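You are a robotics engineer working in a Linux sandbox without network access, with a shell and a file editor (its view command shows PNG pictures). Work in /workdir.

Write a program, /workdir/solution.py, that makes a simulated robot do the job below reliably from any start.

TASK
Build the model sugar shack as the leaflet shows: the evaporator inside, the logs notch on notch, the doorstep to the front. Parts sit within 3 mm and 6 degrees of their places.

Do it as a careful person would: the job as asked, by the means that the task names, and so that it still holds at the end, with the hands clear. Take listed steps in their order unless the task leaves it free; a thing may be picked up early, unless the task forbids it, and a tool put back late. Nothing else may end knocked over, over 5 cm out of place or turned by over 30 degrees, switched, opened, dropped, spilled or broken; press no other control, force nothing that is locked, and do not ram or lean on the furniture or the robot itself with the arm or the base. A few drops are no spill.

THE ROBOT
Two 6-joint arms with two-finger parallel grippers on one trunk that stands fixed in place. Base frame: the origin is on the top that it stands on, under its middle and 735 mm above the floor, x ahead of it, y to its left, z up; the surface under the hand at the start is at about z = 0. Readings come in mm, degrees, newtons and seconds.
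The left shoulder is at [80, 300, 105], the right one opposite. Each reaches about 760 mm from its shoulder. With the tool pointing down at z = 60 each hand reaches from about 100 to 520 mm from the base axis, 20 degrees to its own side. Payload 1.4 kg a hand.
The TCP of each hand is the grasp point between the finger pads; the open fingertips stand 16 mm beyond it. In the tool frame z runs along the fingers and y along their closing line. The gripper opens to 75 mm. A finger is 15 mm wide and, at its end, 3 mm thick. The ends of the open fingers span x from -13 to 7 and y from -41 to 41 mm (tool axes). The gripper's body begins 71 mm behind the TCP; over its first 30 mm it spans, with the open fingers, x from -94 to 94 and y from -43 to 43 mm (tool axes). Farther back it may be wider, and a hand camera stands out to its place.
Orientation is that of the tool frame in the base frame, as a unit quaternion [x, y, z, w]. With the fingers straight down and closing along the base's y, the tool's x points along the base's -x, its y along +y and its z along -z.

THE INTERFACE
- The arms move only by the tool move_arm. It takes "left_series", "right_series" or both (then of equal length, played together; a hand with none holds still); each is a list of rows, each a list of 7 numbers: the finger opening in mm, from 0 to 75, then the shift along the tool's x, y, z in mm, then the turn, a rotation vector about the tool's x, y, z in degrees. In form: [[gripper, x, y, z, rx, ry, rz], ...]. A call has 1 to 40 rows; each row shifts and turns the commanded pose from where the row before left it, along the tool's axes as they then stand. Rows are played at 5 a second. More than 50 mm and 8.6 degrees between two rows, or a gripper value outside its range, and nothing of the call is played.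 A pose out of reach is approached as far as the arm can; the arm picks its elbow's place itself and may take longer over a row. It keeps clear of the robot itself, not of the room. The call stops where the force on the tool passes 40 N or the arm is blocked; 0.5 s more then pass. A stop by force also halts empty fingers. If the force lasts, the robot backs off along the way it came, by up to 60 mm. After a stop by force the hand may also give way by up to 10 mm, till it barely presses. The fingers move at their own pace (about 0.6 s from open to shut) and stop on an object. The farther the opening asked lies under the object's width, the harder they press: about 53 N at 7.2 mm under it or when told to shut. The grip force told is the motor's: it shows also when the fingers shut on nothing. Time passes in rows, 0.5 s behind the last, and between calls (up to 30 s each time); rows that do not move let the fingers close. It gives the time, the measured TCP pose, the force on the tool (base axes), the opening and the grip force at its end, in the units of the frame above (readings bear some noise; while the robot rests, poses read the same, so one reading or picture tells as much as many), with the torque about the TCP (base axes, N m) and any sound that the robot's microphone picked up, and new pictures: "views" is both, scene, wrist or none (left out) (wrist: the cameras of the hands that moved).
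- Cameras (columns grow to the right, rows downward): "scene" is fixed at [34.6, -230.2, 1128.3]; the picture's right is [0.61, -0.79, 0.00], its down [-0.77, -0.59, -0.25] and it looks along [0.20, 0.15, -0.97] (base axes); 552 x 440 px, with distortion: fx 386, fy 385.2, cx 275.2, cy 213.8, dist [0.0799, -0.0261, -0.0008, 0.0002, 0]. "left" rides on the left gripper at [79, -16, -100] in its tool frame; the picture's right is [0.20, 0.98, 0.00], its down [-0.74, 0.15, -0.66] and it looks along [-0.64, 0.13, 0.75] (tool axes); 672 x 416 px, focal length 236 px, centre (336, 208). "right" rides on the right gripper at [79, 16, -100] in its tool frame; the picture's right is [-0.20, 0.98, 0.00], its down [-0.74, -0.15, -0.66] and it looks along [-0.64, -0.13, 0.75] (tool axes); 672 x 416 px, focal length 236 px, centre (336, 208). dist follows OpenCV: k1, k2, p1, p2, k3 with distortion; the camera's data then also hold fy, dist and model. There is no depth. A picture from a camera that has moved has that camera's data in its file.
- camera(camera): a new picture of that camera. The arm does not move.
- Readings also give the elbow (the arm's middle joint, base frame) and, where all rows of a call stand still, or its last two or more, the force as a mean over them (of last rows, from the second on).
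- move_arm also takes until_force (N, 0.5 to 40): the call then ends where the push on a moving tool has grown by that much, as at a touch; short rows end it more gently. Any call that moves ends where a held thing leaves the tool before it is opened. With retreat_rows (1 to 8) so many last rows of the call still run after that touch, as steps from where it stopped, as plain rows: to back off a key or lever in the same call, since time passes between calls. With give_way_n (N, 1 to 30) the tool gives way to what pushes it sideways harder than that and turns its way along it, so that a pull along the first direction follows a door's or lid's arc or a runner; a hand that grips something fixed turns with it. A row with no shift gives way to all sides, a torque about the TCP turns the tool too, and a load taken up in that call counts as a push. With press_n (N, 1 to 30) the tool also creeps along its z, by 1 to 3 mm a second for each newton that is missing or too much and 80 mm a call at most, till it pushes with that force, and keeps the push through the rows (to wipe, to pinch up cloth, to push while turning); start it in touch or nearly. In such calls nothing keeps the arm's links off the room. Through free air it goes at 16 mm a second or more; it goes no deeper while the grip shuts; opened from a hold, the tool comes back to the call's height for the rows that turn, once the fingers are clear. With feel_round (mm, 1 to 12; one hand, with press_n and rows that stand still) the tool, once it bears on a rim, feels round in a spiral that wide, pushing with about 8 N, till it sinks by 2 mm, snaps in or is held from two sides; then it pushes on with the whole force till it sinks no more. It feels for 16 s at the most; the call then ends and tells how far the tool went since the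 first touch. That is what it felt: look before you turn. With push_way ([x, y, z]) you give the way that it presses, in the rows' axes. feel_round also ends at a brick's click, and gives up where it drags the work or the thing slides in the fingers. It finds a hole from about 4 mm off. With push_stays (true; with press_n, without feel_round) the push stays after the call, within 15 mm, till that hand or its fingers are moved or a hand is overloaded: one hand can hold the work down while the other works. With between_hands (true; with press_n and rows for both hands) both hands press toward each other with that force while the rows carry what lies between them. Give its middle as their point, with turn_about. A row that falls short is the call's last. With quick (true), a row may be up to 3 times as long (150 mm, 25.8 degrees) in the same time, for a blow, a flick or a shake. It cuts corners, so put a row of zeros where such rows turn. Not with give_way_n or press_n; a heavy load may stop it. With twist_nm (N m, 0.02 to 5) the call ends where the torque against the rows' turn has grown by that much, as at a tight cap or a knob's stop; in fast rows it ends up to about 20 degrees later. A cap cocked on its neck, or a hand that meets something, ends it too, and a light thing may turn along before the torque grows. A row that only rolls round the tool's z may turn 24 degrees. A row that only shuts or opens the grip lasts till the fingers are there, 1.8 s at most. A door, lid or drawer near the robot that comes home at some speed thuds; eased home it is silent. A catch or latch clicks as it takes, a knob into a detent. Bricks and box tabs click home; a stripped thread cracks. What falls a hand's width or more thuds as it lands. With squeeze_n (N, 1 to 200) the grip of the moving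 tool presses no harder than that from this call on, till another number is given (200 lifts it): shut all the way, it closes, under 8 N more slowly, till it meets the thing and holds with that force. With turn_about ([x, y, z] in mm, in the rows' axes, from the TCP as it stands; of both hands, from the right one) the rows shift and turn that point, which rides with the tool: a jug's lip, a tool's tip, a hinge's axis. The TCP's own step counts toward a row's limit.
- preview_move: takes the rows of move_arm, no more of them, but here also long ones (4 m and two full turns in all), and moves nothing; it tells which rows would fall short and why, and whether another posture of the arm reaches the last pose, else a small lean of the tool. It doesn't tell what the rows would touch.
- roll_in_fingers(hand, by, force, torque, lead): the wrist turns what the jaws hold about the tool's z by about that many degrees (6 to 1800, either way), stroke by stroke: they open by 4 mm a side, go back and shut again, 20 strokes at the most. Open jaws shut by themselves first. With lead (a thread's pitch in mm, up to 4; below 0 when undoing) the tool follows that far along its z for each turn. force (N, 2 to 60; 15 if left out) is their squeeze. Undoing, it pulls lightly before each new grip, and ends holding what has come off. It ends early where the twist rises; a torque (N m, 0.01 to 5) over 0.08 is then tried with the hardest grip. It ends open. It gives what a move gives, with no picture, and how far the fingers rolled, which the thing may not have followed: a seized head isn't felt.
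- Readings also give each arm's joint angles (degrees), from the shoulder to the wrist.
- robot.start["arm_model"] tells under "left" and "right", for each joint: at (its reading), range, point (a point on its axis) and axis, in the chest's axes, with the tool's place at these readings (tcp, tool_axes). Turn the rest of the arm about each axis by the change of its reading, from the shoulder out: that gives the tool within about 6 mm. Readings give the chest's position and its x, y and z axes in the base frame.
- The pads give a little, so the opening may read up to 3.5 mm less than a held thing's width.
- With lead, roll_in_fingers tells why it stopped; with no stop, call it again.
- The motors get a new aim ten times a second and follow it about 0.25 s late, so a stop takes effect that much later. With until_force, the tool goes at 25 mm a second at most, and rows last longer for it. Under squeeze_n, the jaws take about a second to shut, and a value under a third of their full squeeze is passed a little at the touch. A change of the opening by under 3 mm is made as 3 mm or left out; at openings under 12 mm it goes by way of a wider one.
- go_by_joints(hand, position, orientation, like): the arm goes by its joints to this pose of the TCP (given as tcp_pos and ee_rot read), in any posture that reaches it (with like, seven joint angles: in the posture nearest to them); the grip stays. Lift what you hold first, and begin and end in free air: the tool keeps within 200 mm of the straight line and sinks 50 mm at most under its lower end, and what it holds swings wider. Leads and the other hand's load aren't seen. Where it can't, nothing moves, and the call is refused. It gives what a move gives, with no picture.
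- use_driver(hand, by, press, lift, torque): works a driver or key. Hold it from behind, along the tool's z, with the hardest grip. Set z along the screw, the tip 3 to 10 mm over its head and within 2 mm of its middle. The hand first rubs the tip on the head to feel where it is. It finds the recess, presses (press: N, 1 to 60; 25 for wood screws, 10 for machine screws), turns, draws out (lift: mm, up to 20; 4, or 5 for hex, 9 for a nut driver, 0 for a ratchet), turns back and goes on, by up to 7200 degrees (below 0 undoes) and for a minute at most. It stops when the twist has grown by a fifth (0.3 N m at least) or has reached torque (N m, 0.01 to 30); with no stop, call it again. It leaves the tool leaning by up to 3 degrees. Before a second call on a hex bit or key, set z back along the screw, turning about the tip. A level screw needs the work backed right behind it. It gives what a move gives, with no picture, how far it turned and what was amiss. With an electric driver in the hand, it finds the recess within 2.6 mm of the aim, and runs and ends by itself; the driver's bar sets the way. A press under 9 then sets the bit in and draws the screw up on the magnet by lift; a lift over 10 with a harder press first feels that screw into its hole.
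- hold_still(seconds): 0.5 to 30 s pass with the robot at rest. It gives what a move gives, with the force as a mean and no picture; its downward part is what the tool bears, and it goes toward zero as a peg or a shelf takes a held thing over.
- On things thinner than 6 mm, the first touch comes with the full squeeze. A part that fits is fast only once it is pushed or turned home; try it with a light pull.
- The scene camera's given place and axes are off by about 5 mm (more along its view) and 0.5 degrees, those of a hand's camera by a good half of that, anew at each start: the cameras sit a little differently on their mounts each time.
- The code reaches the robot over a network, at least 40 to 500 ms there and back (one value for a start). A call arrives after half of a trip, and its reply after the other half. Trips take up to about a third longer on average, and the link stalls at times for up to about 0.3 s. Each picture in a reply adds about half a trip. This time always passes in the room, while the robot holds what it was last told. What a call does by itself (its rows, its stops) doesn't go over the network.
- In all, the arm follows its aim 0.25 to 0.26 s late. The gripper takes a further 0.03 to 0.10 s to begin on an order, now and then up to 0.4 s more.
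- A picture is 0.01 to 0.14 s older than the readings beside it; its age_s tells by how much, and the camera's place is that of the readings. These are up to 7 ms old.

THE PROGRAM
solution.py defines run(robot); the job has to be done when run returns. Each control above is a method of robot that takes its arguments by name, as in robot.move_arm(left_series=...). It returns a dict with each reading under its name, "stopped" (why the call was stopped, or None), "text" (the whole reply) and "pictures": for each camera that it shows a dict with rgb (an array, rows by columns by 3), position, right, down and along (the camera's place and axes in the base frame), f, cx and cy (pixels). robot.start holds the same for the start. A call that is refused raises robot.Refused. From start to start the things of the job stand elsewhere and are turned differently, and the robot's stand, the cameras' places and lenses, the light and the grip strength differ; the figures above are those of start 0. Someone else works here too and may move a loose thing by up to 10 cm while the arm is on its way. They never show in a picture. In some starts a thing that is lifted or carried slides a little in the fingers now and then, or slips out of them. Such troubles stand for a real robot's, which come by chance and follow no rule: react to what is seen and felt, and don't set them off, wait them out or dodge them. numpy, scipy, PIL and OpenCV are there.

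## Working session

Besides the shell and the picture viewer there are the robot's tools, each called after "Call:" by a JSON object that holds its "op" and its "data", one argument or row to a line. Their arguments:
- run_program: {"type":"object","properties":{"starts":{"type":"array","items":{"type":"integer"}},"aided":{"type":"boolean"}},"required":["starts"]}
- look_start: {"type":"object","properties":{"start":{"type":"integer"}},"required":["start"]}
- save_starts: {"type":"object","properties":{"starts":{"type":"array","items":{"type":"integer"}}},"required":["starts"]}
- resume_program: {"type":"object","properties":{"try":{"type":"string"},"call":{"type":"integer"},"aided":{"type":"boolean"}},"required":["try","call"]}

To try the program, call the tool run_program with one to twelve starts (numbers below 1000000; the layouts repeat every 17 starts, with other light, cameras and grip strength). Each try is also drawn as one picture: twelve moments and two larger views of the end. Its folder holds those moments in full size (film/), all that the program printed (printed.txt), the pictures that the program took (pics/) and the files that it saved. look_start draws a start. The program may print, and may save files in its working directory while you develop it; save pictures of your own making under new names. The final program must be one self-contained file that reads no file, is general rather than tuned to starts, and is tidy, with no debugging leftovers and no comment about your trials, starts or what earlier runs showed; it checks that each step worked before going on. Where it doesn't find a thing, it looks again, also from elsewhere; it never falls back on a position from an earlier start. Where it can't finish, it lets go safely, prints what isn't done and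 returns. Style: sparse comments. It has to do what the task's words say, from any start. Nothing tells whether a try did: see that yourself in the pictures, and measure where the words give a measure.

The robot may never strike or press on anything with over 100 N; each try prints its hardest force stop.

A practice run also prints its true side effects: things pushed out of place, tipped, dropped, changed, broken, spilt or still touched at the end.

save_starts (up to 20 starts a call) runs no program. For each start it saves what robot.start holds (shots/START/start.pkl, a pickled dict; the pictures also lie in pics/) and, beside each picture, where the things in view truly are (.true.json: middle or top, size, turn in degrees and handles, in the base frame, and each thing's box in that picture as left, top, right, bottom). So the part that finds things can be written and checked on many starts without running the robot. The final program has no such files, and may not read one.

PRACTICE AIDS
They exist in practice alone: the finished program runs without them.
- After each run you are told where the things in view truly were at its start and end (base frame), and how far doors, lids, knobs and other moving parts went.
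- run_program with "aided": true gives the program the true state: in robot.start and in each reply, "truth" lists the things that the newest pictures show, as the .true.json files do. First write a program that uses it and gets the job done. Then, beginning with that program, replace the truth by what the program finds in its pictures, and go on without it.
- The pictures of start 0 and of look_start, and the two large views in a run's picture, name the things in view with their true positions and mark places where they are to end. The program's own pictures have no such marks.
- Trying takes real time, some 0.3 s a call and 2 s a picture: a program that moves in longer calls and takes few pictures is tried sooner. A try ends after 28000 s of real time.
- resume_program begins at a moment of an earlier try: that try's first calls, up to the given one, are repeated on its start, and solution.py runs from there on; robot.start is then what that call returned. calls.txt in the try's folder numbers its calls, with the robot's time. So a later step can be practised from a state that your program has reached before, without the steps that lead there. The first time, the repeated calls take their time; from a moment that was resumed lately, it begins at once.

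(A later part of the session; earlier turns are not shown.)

```bash
cd /workdir && cat src/g_scene.py
```

```text
# ---------------------------------------------------------------- what is where

def level_axes(T):
    """The table's axes, in the frame T."""
    return pose(axes=T[:3, :3].T)


def on_table(T, mm, degrees):
    """Covariance of a pose that is only free to slide and turn on the table."""
    return spread((mm, mm, .15), (.2, .2, degrees), level_axes(T))


def overlap(kind, T, other, U):
    near = np.linalg.norm(T[:3, 3] - U[:3, 3]) < kind.shape.size + other.shape.size
    return near and min(a.hull.distance(carry(V, b.middle + .7 * (b.skin[::3] - b.middle))).min()
                        for a, b, V in ((kind, other, inv(T) @ U), (other, kind, inv(U) @ T))) < -1


class Thing(Frame):
    """A part that has been seen: on the table, in a hand or on the base."""

    def __init__(self, belief, kind):
        super().__init__(belief, None, SAME, WANDER)
        self.kind, self.evidence, self.closest, self.doubted, self.seen_in = kind, 0, 0, False, None

    def lay(self, T, mm=50, degrees=20):
        self.parent, self.local = None, self.kind.laid(T)
        self.loosen(on_table(self.local, mm, degrees), 0)


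class Scene:
    def __init__(self, robot):
        self.robot, self.belief, self.rng = robot, Belief(), np.random.default_rng(1)
        self.arms = [Arm(robot, side, self.belief) for side in ('left', 'right')]
        self.overhead = Frame(self.belief, None, camera_pose(robot.start['pictures']['scene']), spread((5, 5, 8), .6))
        self.things, self.table_colours, self.outlines = [], {}, {}
        self.upset = set()

    def all_of(self, kind):
        return sorted((thing for thing in self.things if thing.kind is kind), key=lambda thing: -thing.evidence)

    def loose(self, kind):
        return [thing for thing in self.all_of(kind) if thing.parent is None]

    def missing(self):
        return [kind for kind in KINDS
                if sum(thing.evidence >= 2 and not thing.doubted for thing in self.all_of(kind)) < kind.count]

    def group(self, thing):
        """The thing and what is built on it."""
        return [thing] + [other for other in self.things if other.parent is thing]

    def parts(self, thing):
        return [(member.kind, SAME if member is thing else member.local) for member in self.group(thing)]

    def forget(self, thing):
        if len(self.group(thing)) == 1:
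            self.things.remove(thing)
            self.belief.remove(thing)

    def bodies(self, but=()):
        return [(thing.kind.shape, thing.placed()) for thing in self.things if thing not in but]

    def in_the_way(self, kind, T, but=()):
        return [thing for thing in self.things if thing not in but and overlap(kind, T, thing.kind, thing.placed())]

    def view(self, picture, camera):
        view = View(picture, camera, *self.table_colours.get(camera, ()))
        self.table_colours[camera] = [view.table_colour]
        return view

    def hand_outline(self, arm):
        width = round(arm.held_width if arm.held else arm.width)
        if width not in self.outlines:
            self.outlines[width] = finger_outline(width)
        return [(shape, inv(arm.camera.local)) for shape in self.outlines[width]]

    def hiders(self, view, but=()):
        """All else that may be in a picture, in its camera's frame."""
        bodies, own = [(STAND, SAME)] + self.bodies(but), []
        for arm in self.arms:
            if arm.camera is view.camera:
                bodies += arm.link_bodies()[:1]
                own = self.hand_outline(arm)
            else:
                bodies += arm.link_bodies() + arm.hand_bodies()
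        back = inv(view.camera.placed())
        return own + [(shape, back @ T) for shape, T in bodies]

    def calibrate(self, arm, picture):
        """Learn from the fingers how the camera sits on the hand."""
        (fingers, T), roots = self.hand_outline(arm)
        view = self.view(picture, arm.camera)
        fit = view.fit([(fingers, SAME)], T, self.belief.doubt(arm.tool.seen_from(arm.camera)[1]), [roots], 3)
        if fit and fit.match > .4:
            self.absorb(view, arm.tool, fit, spread(.15, .08))

    def absorb(self, view, frame, fit, noise):
        T, J = frame.seen_from(view.camera)
        softer = np.linalg.inv(np.eye(6) + fit.information @ noise)
        pull = fit.pull + fit.information @ pose_twist(inv(T) @ fit.frame)
        self.belief.update(J, softer @ fit.information, softer @ pull)

    def learn(self, view, thing, fit):
        points = fit.edges['points']
        depth, span = np.median(points[:, 2]), np.linalg.norm(points.std(0)) * 3 + 5
        pixel = depth / view.focal[0]
        self.absorb(view, thing, fit, spread(np.array([.25, .25, .25 + .5 * depth / span]) * pixel,
                                             np.degrees(.5 * pixel / span), inv(fit.frame) @ pose(points.mean(0))))

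    def confirm(self, view, thing, fit):
        self.learn(view, thing, fit)
        thing.evidence = min(max(thing.evidence, 0) + min(.8 * fit.share + fit.count / 200, 2), 5)
        thing.closest, thing.doubted, thing.seen_in = max(thing.closest, fit.area), False, view

    def match(self, view, thing, extra=spread(.5, .4)):
        """Fit a thing to the picture from where it is believed to be."""
        T, J = thing.seen_from(view.camera)
        return view.match(self.parts(thing), T, self.belief.doubt(J) + extra, self.hiders(view, self.group(thing)))

    def rematch(self, view, parts, T, hiders, closely=False):
        """The best fit of something on the table from a rough pose, or from one that looks nearly the same."""
        kind, camera = parts[0][0], view.camera.placed()

        def loosely(T):
            doubt = self.belief.doubt(adjoint(inv(T)) @ view.camera.jacobian())
            return view.match(parts, T, doubt + on_table(camera @ T, 3 + kind.shape.size / 40, 8), hiders)

        fit = loosely(T)
        if fit is None or fit.match < .6 or fit.match > .96 and kind.count > 1 and not closely:
            return fit
        doubtful = closely and (kind in self.upset or fit.match < .85)
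        others = [loosely(fit.frame @ change) for change in kind.lookalikes[:None if doubtful else 4]]
        return max([fit] + [other for other in others if other and other.score > 1.02 * fit.score
                            and other.count > .8 * fit.count], key=lambda fit: fit.score)

    def track(self, view, thing, closely):
        fit = self.match(view, thing)
        if fit is None:
            return None
        if fit.share > .4 and (closely or fit.match < SURE):
            other = self.rematch(view, self.parts(thing), fit.frame, self.hiders(view, self.group(thing)), closely)
            margin = 1.03 if fit.area > .5 * thing.closest else 1.25
            if other and other.match > LIKELY and other.score > margin * fit.score and other.count > .8 * fit.count:
                T = view.camera.placed() @ other.frame
                if not self.in_the_way(thing.kind, T, self.group(thing)):
                    thing.lay(T)
                    fit = other
        if fit.match > LIKELY:
            self.confirm(view, thing, fit)
        elif fit.share > .5 and fit.area > 120 and fit.match < .65:
            thing.evidence -= 1 if fit.colour > -.3 else 2.5
            thing.doubted = True
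        return fit

    def discover(self, view, kinds, shaky):
        """Look for things in what the sure ones leave of the picture. Shaky ones yield to what fits better."""
        camera, found = view.camera.placed(), []
        hiders = self.hiders(view, [member for thing in shaky for member in self.group(thing)])
        uncovered = 1 - cv2.dilate(view.covered(hiders), np.ones((3, 3)))
        for kind in kinds:
            house = [thing for thing in self.loose(kind) if len(self.group(thing)) > 1]
            for rest in kind.rests if kind in self.upset else kind.rests[:1]:
                free = uncovered.copy()
                for T in view.guesses(kind, rest, free, self.rng):
                    fit = self.rematch(view, self.parts(*house) if house else [(kind, SAME)], inv(camera) @ T, hiders)
                    if fit and fit.match > LIKELY and fit.count > 25 and (fit.share > .5 or fit.count > 150):
                        found.append((kind, fit, house))
                        free[view.covered([(kind.shape, fit.frame)]) > 0] = 0
        for kind, fit, house in sorted(found, key=lambda find: -find[1].merit):
            T = kind.laid(camera @ fit.frame)
            rivals = house + self.in_the_way(kind, T, self.group(*house) if house else ())
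            if all(thing in shaky and shaky[thing].merit + .04 * fit.count < fit.merit for thing in rivals):
                thing = next((rival for rival in rivals if rival.kind is kind), None) or Thing(self.belief, kind)
                for rival in set(rivals) - {thing}:
                    self.forget(rival)
                self.things += [thing] * (thing not in self.things)
                shaky.pop(thing, None)
                thing.lay(T)
                self.confirm(view, thing, fit)

    def observe(self, picture, camera, kinds=(), focus=None):
        """Follow the known things in a picture, and look for new ones of the given kinds and for those amiss."""
        view, shaky = self.view(picture, camera), {}
        for kind in KINDS:
            for thing in self.loose(kind):
                fit = self.track(view, thing, thing is focus or bool(kinds) and kind.count == 1)
                if fit and fit.match < SURE and fit.share > .5:
                    shaky[thing] = fit
        kinds = [kind for kind in KINDS if kind in kinds or any(thing.doubted for thing in self.loose(kind))]
        if kinds:
            self.discover(view, kinds, shaky)
        for thing in list(self.things):
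            if thing.evidence < 0 or thing.doubted and thing.kind not in self.missing():
                self.forget(thing)
        return view

    def drop_surplus(self):
        for kind in set(KINDS) - set(self.missing()):
            for thing in self.all_of(kind)[kind.count:]:
                if thing.evidence < 2:
                    self.forget(thing)

    def hold(self, arm, thing, grip):
        """The pads have closed on a thing, which has come to lie flat between them."""
        axes, play = inv(grip.grasp), .25 + (grip.span - grip.width) / 5
        thing.local = thing.local @ grip.pick @ axes
        thing.attach(arm.tool, spread((play, 3, play), (3, play, 3), grip.grasp))
        thing.constrain(arm.tool, axes, spread((50, .25, 50), (.4, 90, .4), grip.grasp))
        arm.held, arm.held_width, thing.in_hand = thing, grip.width, None

    def follow_held(self, view, arm):
        """Learn how a thing lies in the fingers, at first and whenever it has slid."""
        thing = arm.held
        slide = spread((3, .1, 3), (.15, 4, .15), inv(thing.local))
        fits = [self.match(view, thing, slide)]
        if fits[0] and fits[0].match < SURE:
            fits.append(self.match(view, thing, 12 * slide))
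        fit = max(filter(None, fits), key=lambda fit: fit.score, default=None)
        if fit is None or fit.match < .6:
            return
        if thing.in_hand is not None:
            change = pose_twist(inv(thing.in_hand) @ fit.frame)
            if change @ fit.information @ change < .2 * fit.count * fit.score:
                return
        if thing.in_hand is not None or gap(fit.frame, thing.seen_from(view.camera)[0])[0] > 3:
            thing.loosen(slide)
        self.learn(view, thing, fit)
        thing.in_hand = fit.frame

    def release(self, arm, frame, seat):
        thing, arm.held = arm.held, None
        if frame:
            thing.parent, thing.local = frame, seat
            thing.loosen(spread(.5, .5), 0)
        else:
            thing.lay(thing.placed(), 2, 3)

    def lose(self, thing):
        """A thing has fallen, and may lie any way up."""
        self.upset.add(thing.kind)
        self.forget(thing)

    def check_seat(self, view, thing):
        fit = self.match(view, thing, spread(2, 3, pose(thing.kind.middle)))
        return True
```

```bash
cd /workdir && cat src/h_job.py; cat spy.py x_dev.py sn.py srv.py sm.py
```

```text
# ---------------------------------------------------------------- the job

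SPOTS = np.array([(x, y, 15) for x in range(0, 701, 30) for y in range(-690, 691, 30)
                  if 60 < np.hypot(x - 60, abs(y) - 300) < 660], float)
UNSEEN = Shape([(np.vstack([box((530, 900), 700, (0, 1)), box((680, 900), 700, (280, 281))]), 'any'),
                (box((-300, 900), 900, (0, 150)), 'any')])


class Builder:
    def __init__(self, robot):
        self.robot, self.scene, self.steps = robot, Scene(robot), leaflet_steps()
        self.arms, self.rng = self.scene.arms, self.scene.rng
        self.hints, self.tried = [np.array([300, 0, 0])], None

    @property
    def base(self):
        return self.scene.all_of(BASE)[0]

    def other(self, arm):
        return self.arms[self.arms[0] is arm]

    def obstacles(self, arm, but=None):
        """What the arm has to keep clear of while the other one is parked."""
        other = self.other(arm)
        return Obstacles([(STAND, SAME)] + self.scene.bodies([but]) + other.link_bodies(other.parking))

    def move(self, arm, goal, unseen=()):
        other = self.other(arm)
        bodies = [(STAND, SAME), *unseen] + self.scene.bodies([arm.held]) + other.link_bodies() + other.hand_bodies()
        path = find_path(arm, goal, Obstacles(bodies), self.rng)
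        if path is None:
            raise Trouble(f'the {arm.side} arm finds no free way')
        arm.travel(path)

    def park(self, arm, unseen=()):
        if abs(arm.q - arm.parking).max() > 4:
            self.move(arm, arm.parking, unseen)

    def go(self, arm, goal, opening=None, unseen=()):
        self.park(self.other(arm), unseen)
        opening = None if arm.held else opening
        arm.opening = min(arm.opening, opening or 75)
        self.move(arm, goal, unseen)
        if opening and opening > arm.opening:
            arm.grip(opening)

    def look(self, arm, kinds=(), focus=None):
        view = self.scene.observe(arm.picture(), arm.camera, kinds, focus)
        if arm.held:
            self.scene.follow_held(view, arm)
        return view

    def begin(self):
        pictures = self.robot.start['pictures']
        for arm in self.arms:
            self.scene.calibrate(arm, pictures[arm.side])
        self.scene.observe(pictures['scene'], self.scene.overhead, [LEAFLET])
        for arm in self.arms:
            self.scene.observe(pictures[arm.side], arm.camera, KINDS)
            arm.travel([arm.q - (0, 20, 0, 0, 0, 0)])

    def search(self, kinds, arms, unseen=()):
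        """Look over the table from above, and again from other places, till these kinds are complete."""
        for attempt in range(4):
            need = np.ones(len(SPOTS))
            for arm in arms:
                postures, sights = viewpoints(arm, SPOTS, self.rng, 180)
                clear = arm.clearance(postures, Obstacles([(STAND, SAME), *unseen] + self.scene.bodies([arm.held])), 75) > 20
                for _ in range(12):
                    missing = set(kinds) & set(self.scene.missing())
                    if not missing and arm.pictures >= 4:
                        break
                    hints = self.hints + [thing.placed()[:3, 3] for kind in missing for thing in self.scene.loose(kind)
                                          if thing.evidence < 2 or thing.doubted]
                    near = np.exp(-(np.linalg.norm(SPOTS[:, None] - hints, axis=2).min(1) / 110) ** 2)
                    gains = clear * (np.minimum(sights, need) @ ((SPOTS[:, 1] * arm.sign > -100) + 8 * near))
                    best = (gains / (250 + np.linalg.norm(postures - arm.q, axis=1))).argmax()
                    if gains[best] < 22 and arm.pictures >= 4:
                        break
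                    clear[best] = False
                    try:
                        self.go(arm, postures[best], 75, unseen)
                    except Trouble:
                        continue
                    self.look(arm, missing)
                    need = np.maximum(need - sights[best], 0)
            if not set(kinds) & set(self.scene.missing()):
                break
            self.scene.upset |= set(kinds) if attempt else set()
        self.scene.drop_surplus()

    def free_spots(self, thing, count):
        """Upright poses for a thing on bare table between the arms."""
        others = Obstacles([(STAND, SAME)] + self.scene.bodies([thing]))
        for _ in range(count * 10):
            T = pose((self.rng.uniform(120, 480), self.rng.uniform(-330, 330), 0)) @ turn(Z, self.rng.uniform(0, 360))
            T = T @ thing.kind.rests[0]
            if others.clearance(carry(T, thing.kind.skin)[None], 0, 22, table=False)[0] > 21:
                count -= 1
                yield T
            if not count:
                break

    def plan(self, step):
        """A grip that brings a part to its place, or else to a spot on the table from where one does."""
        kind, base = step.kind, self.base.placed()
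        things = [thing for thing in self.scene.loose(kind) if not thing.doubted]
        things = [step.thing] if step.thing in self.scene.things and not step.thing.doubted else things
        if not things:
            raise Trouble(f'no {kind.name} is to be found')
        sources, goal, away = {thing: thing.placed() for thing in things}, base @ step.seat, base[:3, :3] @ step.away
        best = best_grip(self.arms, kind, sources, goal, self.obstacles, away)
        if best:
            best.spot = None
            if best.cost < 2.2:
                return best
        thing = best.thing if best else things[self.rng.integers(len(things))]
        limit = best.cost - 1 if best else 12
        for spot in self.free_spots(thing, 60):
            first = best_grip(self.arms, kind, {thing: sources[thing]}, spot, self.obstacles, limit=limit)
            second = first and best_grip(self.arms, kind, {thing: spot}, goal, self.obstacles, away, limit - .5 * first.cost)
            if second and second.cost + .5 * first.cost < limit:
                best, limit = first, second.cost + .5 * first.cost - .2
                best.spot = spot
        if best is None:
            raise Trouble(f'no hand can bring the {kind.name} to its place')
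        return best

    def take(self, grip, away):
        arm, thing, kind = grip.arm, grip.thing, grip.thing.kind

        def tool(height):
            return shifted(thing.placed() @ grip.pick, height * way.way)

        self.tried = arm, thing.placed() @ grip.pick
        for attempt in range(4):
            way = access(arm, kind, thing.placed(), grip.pick, grip.span + TAKING, self.obstacles(arm, thing), away)
            if not way.room or attempt == 3:
                raise Trouble(f'the {kind.name} does not lie as planned')
            if attempt and arm.miss(tool(way.rise)) < 15:
                break
            self.go(arm, arm.inverse(tool(way.rise)), way.opening)
            view = self.look(arm, focus=thing)
            if thing.seen_in is not view:
                thing.doubted = True
                raise Trouble(f'the {kind.name} is not where it was')
        if abs(arm.opening - way.opening) > 2:
            arm.grip(way.opening)
        arm.settle(tool(way.rise), 2.5, 3)
        arm.follow(tool, way.rise, 2)
        arm.settle(tool(0), 1.3, 4)
        arm.grip(grip.width - 10)
        if not -4.5 < arm.width - grip.width < 2:
            arm.grip(way.opening)
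            arm.follow(tool, 0, way.rise)
            thing.doubted = True
            raise Trouble(f'the fingers missed the {kind.name}')
        self.scene.hold(arm, thing, grip)
        start = arm.tool.placed()
        arm.follow(lambda height: shifted(start, way_in(height, away)), 0, way.lift)
        self.look(arm)

    def put(self, arm, frame, seat, depth, away=0 * Z):
        """Lower the held part into a seat on a frame (None for the table) and let it go."""
        thing, kind = arm.held, arm.held.kind

        def place(S):
            return (frame.placed() if frame else SAME) @ seat @ S

        def tool(height):
            return shifted(place(S), way_in(height, away)) @ inv(thing.local)

        for attempt in range(4):
            grasp, obstacles = inv(thing.local), self.obstacles(arm, thing)
            costs = reach_costs(arm, place(kind.symmetries) @ grasp)
            ways = [(access(arm, kind, place(S), grasp, arm.held_width + LEAVING, obstacles, away), S, cost)
                    for S, cost in zip(kind.symmetries, costs) if cost < np.inf]
            way, S, _ = min(ways, key=lambda way: way[0].cost + way[2], default=(None, None, None))
            if not way or not way.room or attempt == 3:
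                raise Trouble(f'the {kind.name} cannot be put down as it is held')
            if attempt and arm.miss(tool(way.lift)) < 15:
                break
            self.tried = arm, tool(0)
            self.go(arm, arm.inverse(tool(way.lift)))
            self.look(arm)
            if frame and frame.doubted:
                raise Trouble('the base is not where it was')
        arm.settle(tool(way.lift), 2, 3)
        gate = depth + 3
        arm.follow(tool, way.lift, gate + 3)
        for attempt in range(4):
            if frame:
                self.look(arm)
                arm.settle(tool(gate + 1.5), .8, 2, thing)
                arm.settle(tool(gate), .45, 6, thing)
            if self.lower(arm, tool, gate) or not frame:
                break
            arm.follow(tool, depth, gate + 3)
        else:
            arm.follow(tool, gate + 3, way.lift)
            raise Trouble(f'the {kind.name} does not go into its place')
        arm.relax()
        arm.grip(way.opening)
        self.scene.release(arm, frame, seat @ S)
        start = arm.tool.placed()
        arm.follow(lambda height: shifted(start, height * way.way), 0, way.rise)
        return self.look(arm)

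    def lower(self, arm, tool, gate):
        """Let the held part down in short steps; False if it is held up on the way."""
        def height():
            return (arm.tool.placed() - tool(0))[2, 3]

        for goal in np.r_[np.arange(gate - 2, .5, -2), 0, -.7]:
            arm.nudge(arm.inverse(tool(goal)))
            if height() > goal + 2.5:
                arm.nudge(arm.inverse(tool(goal)))
                if height() > goal + 2.5:
                    break
        return height() < 2

    def set_down(self, arm):
        """Put what the hand holds on the table."""
        thing, obstacles = arm.held, self.obstacles(arm, arm.held)
        grasp, spots = inv(thing.local), np.array(list(self.free_spots(thing, 150)))
        costs = reach_costs(arm, spots @ grasp) + np.linalg.norm((spots - thing.placed())[:, :3, 3], axis=1) / 400
        for k in np.argsort(costs)[:np.isfinite(costs).sum()]:
            if access(arm, thing.kind, spots[k], grasp, arm.held_width + LEAVING, obstacles).room > 4:
                return self.put(arm, None, spots[k], 0)
        raise Trouble(f'there is no room to set the {thing.kind.name} down')

    def build(self, step):
        arm = next((arm for arm in self.arms if arm.held), None)
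        away, spot = self.base.placed()[:3, :3] @ step.away, None
        if arm is None:
            grip = self.plan(step)
            arm, spot = grip.arm, grip.spot
            self.take(grip, away * (grip.thing.parent is not None))
        step.thing = arm.held
        if spot is None:
            view = self.put(arm, self.base, step.seat, step.depth, away)
            return self.scene.check_seat(view, step.thing)
        self.put(arm, None, spot, 0)
        return False

    def recover(self, again):
        """After trouble: get clear, find what is amiss, and set down a part that keeps making trouble."""
        if self.tried:
            self.tried[0].shunned.append(self.tried[1])
        self.tried = None
        for arm in self.arms:
            if arm.has_dropped():
                thing, arm.held = arm.held, None
                self.hints = [thing.placed()[:3, 3] * (1, 1, 0)]
                self.scene.lose(thing)
            start = arm.tool.placed()
            if (arm.clearance(arm.q[None], self.obstacles(arm, arm.held), arm.width)[0] < 6
                    and arm.chain.leeway(arm.inverse(shifted(start, 25 * Z))) > 1):
                arm.follow(lambda height: shifted(start, height * Z), 0, 25)
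        missing = self.scene.missing()
        if missing:
            self.search(missing, sorted(self.arms, key=lambda arm: (bool(arm.held), abs(arm.q - arm.parking).max() < 4)))
        for arm in self.arms:
            if arm.held and again:
                self.set_down(arm)

    def complete(self, step):
        troubles = 0
        for attempt in range(10):
            try:
                if troubles:
                    self.recover(troubles % 2 == 0)
                if self.build(step):
                    return True
            except (Trouble, self.robot.Refused) as trouble:
                print(trouble)
                troubles += 1
        return False

    def run(self):
        self.begin()
        self.search(KINDS, self.arms[::-1], [(UNSEEN, SAME)])
        for step in self.steps:
            for arm in self.arms:
                arm.shunned.clear()
            if not self.complete(step):
                return
        for arm in self.arms:
            self.park(arm)


def run(robot):
    Builder(robot).run()
import pickle,time,traceback,os,copy
np.set_printoptions(precision=2,suppress=True,linewidth=220)
LOG=open('trace.txt','w');B=None
def say(*a): print(*a,file=LOG,flush=True)
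def now(): return max(a.reply['time_s'] for a in B.arms)
def tw(T): v=pose_twist(T);return np.r_[v[:3],np.degrees(v[3:])]
def wrap(cls,name,before=None,after=None):
    f=getattr(cls,name)
    def g(s,*a,**k):
        c=before(s,*a,**k) if before else None
        r=f(s,*a,**k)
        if after: after(c,r,s,*a,**k)
        return r
    setattr(cls,name,g)
def world_err(A,T): return np.r_[A[:3,3]-T[:3,3],np.degrees(Rotation.from_matrix(A[:3,:3]@T[:3,:3].T).as_rotvec())]
wrap(Arm,'nudge',lambda s,g:(s.q,s.aim),lambda c,r,s,g:say('   nudge z%.1f'%s.forward(g)[2,3],'err',world_err(s.tool.placed(),s.forward(g)),'dq',s.q-g,'lag',s.aim-s.q))
wrap(Arm,'travel',None,lambda c,r,s,p,*a:say('  travel',s.side,'t%.0f'%now(),len(p),'to',s.tool.placed()[:3,3].round(),'q',s.q.round(),'err',world_err(s.tool.placed(),s.forward(p[-1]))[:3]))
wrap(Arm,'grip',None,lambda c,r,s,o:say('  grip',o,'->',s.width,s.reply[s.side+'_grasp_force']))
_m=View.match
def m(s,parts,T,prior,hiders):
    f=_m(s,parts,T,prior,hiders)
    if f: f.kind=parts[0][0];f.thing=None;f.start=T;s.__dict__.setdefault('fits',[]).append(f)
    return f
View.match=m
def learned(c,r,s,view,thing,fit): fit.thing=thing
wrap(Scene,'learn',None,learned)
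def save_view(view,tag):
    s=1.5;im=cv2.resize(view.rgb[:,:,::-1].astype(np.uint8),None,fx=s,fy=s,interpolation=cv2.INTER_CUBIC)
    for f in view.__dict__.get('fits',[]):
        if f.thing or getattr(f,'show',0):
            for p,m in zip(f.edges['pixels'],f.matched): cv2.circle(im,tuple(np.int32(((p+.5)*s-.5)*16)),12,((255,255,0) if f.thing else (0,255,255)) if m else (255,0,255),-1,cv2.LINE_AA,4)
    os.makedirs('ov',exist_ok=True);cv2.imwrite('ov/%s.jpg'%tag,im[::-1,::-1],[1,90])
N=[0]
def looked(c,view,s,arm,*a,**k):
    N[0]+=1;save_view(view,'%03d'%N[0])
    say('  look #%d'%N[0],arm.side,'call',CALLS[0],'shift',world_err(arm.tool.placed(),c[0]),' '.join('%s%.2f'%(f.kind.name[:3],f.match) for f in view.__dict__.get('fits',[]) if f.thing),'+',[t.kind.name for t in s.scene.things if t not in c[1]],'-',[t.kind.name for t in c[1] if t not in s.scene.things],'?',[t.kind.name for t in s.scene.things if t.doubted])
    for t in s.scene.all_of(BASE):
        if t in c[2] and t.seen_in is view: say('       base shift rel tool',world_err(c[0]@inv(arm.tool.placed())@t.placed(),c[2][t]))
wrap(Builder,'look',lambda s,arm,*a,**k:(arm.tool.placed(),list(s.scene.things),{t:t.placed() for t in s.scene.things}),looked)
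def held(c,r,s,view,arm):
    L=view.__dict__.get('fits',[])[c[0]:]
    for f in L:
        f.show=1;d=pose_twist(inv(c[2])@f.frame) if c[2] is not None else np.zeros(6)
        say('       held fit m%.2f n%d px%.2f'%(f.match,f.count,np.sqrt(d@f.information@d/f.count/f.score)),'tool-axes shift',world_err(arm.camera.local@f.frame,arm.camera.local@f.start),'belief shift',world_err(arm.held.local,c[1]) if arm.held else None)
wrap(Scene,'follow_held',lambda s,view,arm:(len(view.__dict__.get('fits',[])),arm.held.local,arm.held.in_hand),held)
def checked(c,r,s,view,thing,*a):
    for f in view.__dict__.get('fits',[])[c:]: f.show=1;say('  CHECK',r,'m%.2f n%d share %.1f'%(f.match,f.count,f.share),tw(inv(f.start)@f.frame))
    save_view(view,'%03d'%N[0])
wrap(Scene,'check_seat',lambda s,view,*a:len(view.__dict__.get('fits',[])),checked)
def planned(c,g,s,step):
    T=g.thing.placed()@g.pick;say(' PLAN',step.kind.name,g.arm.side,'cost %.1f'%g.cost,'at',g.thing.placed()[:3,3].round(),'grasp',g.grasp[:3,3].round(),'w',g.width,g.span,'tilt %.0f'%np.degrees(np.arccos(-T[2,2].clip(-1,1))),'spot',None if g.spot is None else g.spot[:3,3].round(),'cpu %.1f'%(time.process_time()-c))
wrap(Builder,'plan',lambda s,step:time.process_time(),planned)
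wrap(Builder,'build',lambda s,step:say('STEP',s.steps.index(step),step.kind.name,'t%.0f'%now(),'call',CALLS[0]))
wrap(Builder,'put',lambda s,*a,**k:say(' PUT call',CALLS[0]))
wrap(Builder,'lower',None,lambda c,r,s,arm,tool,gate:say('  LOWER',r,'err',world_err(arm.tool.placed(),tool(0))))
wrap(Builder,'search',lambda s,kinds,*a:say(' SEARCH',[k.name for k in kinds]),lambda c,r,s,*a:say(' searched; missing',[k.name for k in s.scene.missing()],'t%.0f'%now(),[(t.kind.name[:3],*t.placed()[:2,3].round().astype(int).tolist()) for t in s.scene.things]))
_ti=Trouble.__init__
def ti(s,*a): say(' TROUBLE',*a,'call',CALLS[0]);_ti(s,*a)
Trouble.__init__=ti
CALLS=[0]
class Count:
    def __init__(s,r): s.r=r;s.start=r.start;s.Refused=r.Refused
    def __getattr__(s,n):
        def f(**k):
            CALLS[0]+=1;return getattr(s.r,n)(**k)
        return f
def spy_run(robot):
    global B
    if type(robot).__name__!='Mock':
        from dev import Log
        robot=Log(robot)
    B=Builder(Count(robot));cfg={};exec(open('/workdir/cfg.py').read(),cfg)
    if cfg.get('STEPS'): B.steps=B.steps[:cfg['STEPS']]
    try: B.run()
    except Exception: say(traceback.format_exc());print(traceback.format_exc()[-600:])
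    say('END t%.0f'%now(),'calls',CALLS[0],'pics',N[0],'cpu %.0f'%time.process_time())
    print('t%.0f'%now(),'calls',CALLS[0],'pics',N[0])
import snap
def snapshot(s,picture,camera,kinds=(),focus=None):
    if B is None or picture['rgb'].shape[0]<50 or os.getcwd().startswith('/tmp/mock'): return
    os.makedirs('snap',exist_ok=True);keep=s.outlines;s.outlines={};R=[a.reply for a in s.arms]
    for a in s.arms: a.reply={k:v for k,v in a.reply.items() if k!='pictures'}
    pic={**picture,'rgb':cv2.imencode('.png',picture['rgb'])[1]}
    snap.dump(globals(),dict(B=B,picture=pic,camera=camera,kinds=list(kinds),focus=focus),'snap/%03d.pkl'%(N[0]+1));s.outlines=keep
    for a,r in zip(s.arms,R): a.reply=r
wrap(Scene,'observe',snapshot)
_run=run
def run(robot):
    import sys;sys.path.insert(0,'/workdir')
    exec(open('/workdir/spy.py').read(),globals())
    spy_run(robot)
import os;os.environ.setdefault('OMP_NUM_THREADS','1');os.environ.setdefault('OPENBLAS_NUM_THREADS','1')
import lib,snap
from lib import *
from mont import mont
from replay import draw,yaw
def get(run,n):
    s=Fit(**snap.load(vars(lib),'/workdir/runs/%s/snap/%03d.pkl'%(run,n)));s.picture['rgb']=cv2.imdecode(s.picture['rgb'],1);s.S=s.B.scene
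    s.arm=next((a for a in s.S.arms if a.camera is s.camera),None);return s
def tw(T): v=pose_twist(T);return np.r_[v[:3],np.degrees(v[3:])]
def werr(A,T): return np.r_[A[:3,3]-T[:3,3],np.degrees(Rotation.from_matrix(A[:3,:3]@T[:3,:3].T).as_rotvec())]
def crop(view,fit,s=4,pad=25,dots=True,size=None):
    P=fit.edges['pixels'];lo=np.maximum(P.min(0)-pad,0).astype(int);hi=np.minimum(P.max(0)+pad,(view.width,view.height)).astype(int)
    if size: s=size/(hi-lo).max()
    im=cv2.resize(view.rgb[lo[1]:hi[1],lo[0]:hi[0],::-1].astype(np.uint8),None,fx=s,fy=s,interpolation=cv2.INTER_CUBIC)
    if dots:
        for p,m in zip(P,fit.matched): cv2.circle(im,tuple(np.int32(((p-lo+.5)*s-.5)*16)),20,(255,255,0) if m else (255,0,255),-1,cv2.LINE_AA,4)
    im=im[::-1,::-1]
    if size: im=np.pad(im,((0,size+2-im.shape[0]),(0,size+2-im.shape[1]),(0,0)))
    return im.copy()
"replay the first search of runs through the present sources"
from sn import *
import sys,glob,re,time
from multiprocessing import Pool
def play(run,upto=None,keep=False):
    T=open(f'/workdir/runs/{run}/trace.txt').read();n=T[:T.index('searched')].count('look #')
    import rl,pickle
    st=rl.runlog(f'/workdir/runs/{run}')[0][2];S=Scene(Fit(start=st));out=[];views={}
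    for a in S.arms: S.calibrate(a,st['pictures'][a.side])
    S.observe(st['pictures']['scene'],S.overhead,[LEAFLET])
    for a in S.arms: S.observe(st['pictures'][a.side],a.camera,KINDS)
    for k in range(1,min(n,upto or n)+1):
        s=get(run,k)
        for a,b in zip(S.arms,s.S.arms): a.q,a.width=b.q,b.width
        arm=S.arms[s.S.arms.index(s.arm)];arm.wander();v=S.observe(s.picture,arm.camera,S.missing())
        out.append(S.missing())
        if keep: views[k]=v
        if not S.missing() and not upto: break
    print(run,'looks',k,'of',n,'last missing',[[x.name for x in m] for m in out[-2:]],'leaflet',[t.placed()[:2,3].round() for t in S.all_of(LEAFLET)],flush=True)
    return (S,views) if keep else None
if __name__=='__main__':
    with Pool(2) as p: p.map(play,[os.path.basename(d) for a in sys.argv[1:] for d in sorted(glob.glob(f'runs/{a}*'))],1)
import re,sys,glob,numpy as np
V=lambda s:[np.array(x.split(),float) for x in re.findall(r'\[([-\d. e]+)\]',s)]
for d in sorted(sum([glob.glob('runs/%s*'%a) for a in sys.argv[1:]],[])):
    out=[];last=None
    for l in open(d+'/trace.txt'):
        w=l.split()
        if l.startswith('STEP'):
            if w[1]!=last: out.append(' | %s%s'%(w[2][:2],w[1]))
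            last=w[1]
        if ' PLAN' in l: out.append(' %s%s%s'%('L' if ' left' in l else 'R',re.search(r'tilt (\d+)',l)[1],'' if 'spot None' in l else '*'))
        if 'LOWER' in l: out.append(' ok' if 'True' in l else ' x%.0f'%V(l)[0][2])
        if 'CHECK' in l and 'False' in l: out.append(' BAD')
        if 'TROUBLE' in l: out.append(' !'+''.join(x[0] for x in w[-6:-2]))
        if 'SEARCH' in l and last: out.append(' S')
        if 'Traceback' in l: out.append(' CRASH')
        if l.startswith('END'): out.append(' END '+w[1])
    s=''.join(out);s=re.sub(r'\| (..\d+) ([LR]\d+) ok (?=\||END)','',s)
    print(d[5:],s[:int(700)])
```

```bash
cd /workdir && python3 sm.py 016; ls runs | tail -12; ls runs/016_start0 runs/016_start0/film; cat runs/016_start0/printed.txt | head -30; cat dev.py rl.py lib.py build.py
```

```text
016_start0  | ev1 R20 x6 ok | cu17 R40 x6 x7 x16 x7 !giip x6 x7 x7 x8 !giip ok R10* ok L20 x6 x6 x6 x6 !giip x6 x6 x6 x6 !giip !stcd x6 x6 x6 x6 !giip !stcd x6 x7 x6 x6 !giip !stcd END t1343
016_start1  | ev1 L0 x5 x3 x5 x3 !giip x5 x3 x7 x5 !giip ok L0 ok | sh2 L0 !nlap L0 !nlap L0 !nlap L10 !nlap L10 !nlap L20 ok | sh3 L10 !nlap L0* !aiih !tsld !aiih !tsld !aiih !tsld !aiih !tsld !aiih END t575
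016_start11  | lo4 L0 !nlap S L0 !nlap L0 ok | lo8 L30 S L10 ok | lo9 L0 !nlap L0 L0 L0 L0 R40 ok | sh11 !itbf S L10 ok | lo12 L0 !nlap L10 ok | lo13 L0 x3 x3 x3 x3 !giip x4 x3 x3 x3 !giip !tlld x3 x3 x3 x3 !giip !tlld x3 x3 x3 x3 !giip !tlld x3 x3 x3 x3 !giip !tlld x3 x3 x3 x3 !giip END t1584
016_start2  | ga14 R30 x2 ok | ga15 R17* ok L10 ok | ro16 L40 x4 ok | cu17 L30 x6 x6 x6 x6 !giip x6 x6 x7 x6 !giip !stcd x6 x6 x6 x6 !giip !stcd x6 x6 x6 x6 !giip !stcd x6 x6 x6 x6 !giip !stcd x6 x6 x6 x6 !giip END t1557
016_start3  | ga14 L20 !sifs R20 x4 x3 x4 x4 !giip ok L10 ok | ga15 L20 R30 x3 x3 x3 x3 !giip ok L20 ok | cu17 L20 !nwiw S L20 x6 x6 x6 x6 !giip ok L20 x6 x6 x6 x6 !giip x6 x6 x6 x6 !giip ok R0* ok R30 x6 x6 x6 x6 !giip x6 x6 x6 x6 !giip ok R40 x15 x7 x8 x8 !giip x7 x7 x7 x8 !giip x3 L40 x6 x6 x6 x7 !giip END t2176
016_start4  | ga14 R0 x3 x4 x5 x4 !giip x4 ok | ga15 R20* x2 L20 L10 !sifs L10 L20 x3 x3 ok | cu17 R20 x7 x7 x7 x7 !giip x7 x7 x7 x7 !giip ok R40 !nwiw S R10 x7 x7 x7 x7 !giip ok L40 x5 x5 x5 x6 !giip x5 x5 x5 x5 !giip ok R40 !nwiw S L0* ok R40 x6 x6 x7 x7 !giip S ok R40 x7 x7 x7 x7 !giip END t1814
016_start5  | do0 !dtip S !itbf S R0 ok | sh2 L0 !nlap L0 !nlap L0 !nlap L0 !nlap L0 ok | lo5 L0 !nlap L0 ok | sh7 L0 x2 ok | lo8 L10 x3 x3 ok | sh10 L0 x2 ok | sh11 L0 x7 x7 x7 x7 !giip x7 x7 x7 x7 !giip !tsld x7 ok | lo13 L10 !nlap L10 ok | ga14 R40 x3 ok | ga15 R30 R30 R30 R41 R40 R41 R24 R40 R41 !sifs R24 END t1740
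016_start7  | ga14 R20 x3 ok | ro16 R10* ok L20 ok | cu17 L20 x6 x6 x7 x6 !giip x6 x6 x6 x6 !giip ok L20 x6 x6 x6 x7 !giip x6 x6 x6 x6 !giip ok L40 x8 x8 x15 x9 !giip x9 x9 x10 x10 !giip !stcd x10 x7 x7 x16 !giip !stcd x6 x6 x9 x10 !giip END t1385
014_start0
015_start0
015_start3
015_start7
016_start0
016_start1
016_start11
016_start2
016_start3
016_start4
016_start5
016_start7
runs/016_start0:
calls.txt
film
film.png
log.pkl
ov
pics
printed.txt
snap
solution.py
trace.txt
trace2.txt

runs/016_start0/film:
00_0s.png
01_47s.png
02_90s.png
03_139s.png
04_223s.png
05_311s.png
06_481s.png
07_627s.png
08_780s.png
09_963s.png
10_1124s.png
11_1343s.png
the cupola does not go into its place
the cupola does not go into its place
the cupola does not go into its place
the cupola does not go into its place
there is no room to set the cupola down
the cupola does not go into its place
there is no room to set the cupola down
the cupola does not go into its place
there is no room to set the cupola down
t1343 calls 1219 pics 138
import os, sys, time, pickle, glob
import numpy as np
from scipy.spatial.transform import Rotation as Rot
from kin import *

class Log:
    def __init__(s,robot):
        s.r=robot; s.start=robot.start; s.Refused=robot.Refused; s.f=open('log.pkl','wb'); s.put('start',{},robot.start)
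    def put(s,name,kw,o):
        d=dict(o)
        if 'pictures' in d and d['pictures']:
            d['pictures']={c:{**{k:v for k,v in p.items() if k!='rgb'},'sum':int(p['rgb'].sum())} for c,p in d['pictures'].items()}
        pickle.dump((name,kw,d),s.f); s.f.flush()
    def __getattr__(s,n):
        def f(**kw):
            o=getattr(s.r,n)(**kw); s.put(n,kw,o); return o
        return f

class Arm:
    def __init__(s,robot,side):
        s.r=robot;s.side=side;s.last=robot.start
        s.k=Kin(robot.start['arm_model'][side],np.array(robot.start['chest position']))
        s.p,s.R=s.read();s.g=75;s.q=s.k.at.copy()
    def read(s):
        return np.array(s.last[s.side+'_tcp_pos']),Rot.from_quat(s.last[s.side+'_ee_rot']).as_matrix()
    def ok(s,p,R):
        q,e=s.k.ik(np.array(p,float),R)
        return q if e<.1 and (q>=s.k.rng[:,0]+2).all() and (q<=s.k.rng[:,1]-2).all() and q[2]>30 else None
    def go(s,p,R,views='none',step=30,hold=1,joint=False,quiet=False,**kw):
        p=np.array(p,float)
        q=s.ok(p,R)
        if q is None:
            print('unreachable',s.side,p,s.k.ik(p,R)); return None
        rv=Rot.from_matrix(s.R.T@R).as_rotvec()
        n=int(max(1,np.ceil(np.linalg.norm(p-s.p)/step),np.ceil(np.degrees(np.linalg.norm(rv))/7)))
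        way=[(s.p+(p-s.p)*i/n,s.R@Rot.from_rotvec(rv*i/n).as_matrix()) for i in range(1,n+1)]
        if joint or any(s.ok(*w) is None for w in way[:-1]):
            n=int(n*1.4)+1
            way=[s.k.fk(s.q+(q-s.q)*i/n) for i in range(1,n)]+[(p,R)]
        rows=[]
        for a,A in way:
            rows.append([s.g,*(s.R.T@(a-s.p)),*np.degrees(Rot.from_matrix(s.R.T@A).as_rotvec())]);s.p,s.R=a,A
        rows+=[[s.g,0,0,0,0,0,0]]*hold
        s.q=q
        s.last=s.r.move_arm(**{s.side+'_series':[[float(x) for x in r] for r in rows]},views=views,**kw)
        a,A=s.read()
        if not quiet: print(s.side[0],s.last['time_s'],p.round(1),'err',(a-p).round(1),np.degrees(Rot.from_matrix(A@R.T).as_rotvec()).round(1),'F',s.last[s.side+'_force'],s.last['stopped'],'dq',(np.array(s.last[s.side+'_joint angles'])[[0,1,3,4,5,6]]-q).round(1))
        return s.last
    def look(s,at,dist,az,el,off=15,roll=0,views='wrist'):
        "camera at dist from the point; az: heading of view; el: view angle from the vertical; off: angle from tool z"
        d=np.array([np.sin(np.radians(el))*np.cos(np.radians(az)),np.sin(np.radians(el))*np.sin(np.radians(az)),-np.cos(np.radians(el))])
        R=down(az,el-off)@Rot.from_euler('z',roll,degrees=True).as_matrix()
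        p=np.array(at)-dist*d-R@np.array([79,-16 if s.side=='left' else 16,-100])
        return p,R

def hand_pts(side,g=75):
    P=[]
    for sg in (-1,1):
        for z in np.linspace(16,-71,9):
            t=(16-z)/87
            for x in (-8-15*t,7+15*t):
                for y in (g/2,g/2+3+30*t): P.append([x,sg*y,z])
    for x in (-30,0,30):
        for y in np.linspace(-70,70,7):
            for z in (-71,-100): P.append([x,y,z])
    for z in (-130,-160,-190,-220):
        for a in range(8): P.append([40*np.cos(a*np.pi/4),40*np.sin(a*np.pi/4),z])
    c=np.array([79,-16 if side=='left' else 16,-100])
    for d in np.array(np.meshgrid([-1,1],[-1,1],[-1,1])).reshape(3,-1).T: P.append(c+15*d)
    return np.array(P,float)
def clear(A,p,R,obs):
    W=hand_pts(A.side,A.g)@R.T+p
    m=W[:,2].min()
    for x,y,r,h in obs:
        d=np.maximum(np.hypot(W[:,0]-x,W[:,1]-y)-r,W[:,2]-h); m=min(m,d.min())
    return m
def high(A,p,R,z=235):
    az=np.degrees(np.arctan2(p[1]-A.k.pt[0][1],p[0]-60));r=np.clip(np.hypot(p[1]-A.k.pt[0][1],p[0]-60),280,480)
    return np.array([60+r*np.cos(np.radians(az)),A.k.pt[0][1]+r*np.sin(np.radians(az)),z]),down(az,45)
def path_clear(A,a,b,obs):
    rv=Rot.from_matrix(a[1].T@b[1]).as_rotvec()
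    W=[(a[0]+(b[0]-a[0])*t,a[1]@Rot.from_rotvec(rv*t).as_matrix()) for t in np.linspace(0,1,12)]
    if any(A.ok(*w) is None for w in W): return -1
    return min(clear(A,*w,obs) for w in W)
import pickle,glob,cv2,numpy as np,os
def runlog(d):
    if not os.path.exists(d): d=glob.glob(f'/workdir/runs/{d}*')[0]
    f=open(d+'/log.pkl','rb');out=[]
    while True:
        try: out.append(pickle.load(f))
        except EOFError: break
    files={}
    for x in sorted(glob.glob(d+'/pics/*.png')):
        im=cv2.imread(x)[:,:,::-1].copy(); files[int(im.sum())]=(x,im)
    for n,kw,o in out:
        for c,p in (o.get('pictures') or {}).items():
            if p['sum'] in files: p['file'],p['rgb']=files[p['sum']]
    return out
def pics(L,cam=None):
    return [(o,c,p) for n,kw,o in L for c,p in (o.get('pictures') or {}).items() if (cam is None or c==cam) and 'rgb' in p]
import glob
for _f in sorted(glob.glob('/workdir/src/*.py')): exec(compile(open(_f).read(),_f,'exec'))
np.set_printoptions(precision=2,suppress=True,linewidth=200)
import sys,glob
def source(extra=(),skip=()):
    return '\n\n'.join(open(f).read() for f in sorted(glob.glob('/workdir/src/*.py')) if not any(s in f for s in skip))+''.join('\n\n'+open(f).read() for f in extra)
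if __name__=='__main__':
    open('/workdir/solution.py','w').write(source(sys.argv[1:]))
```

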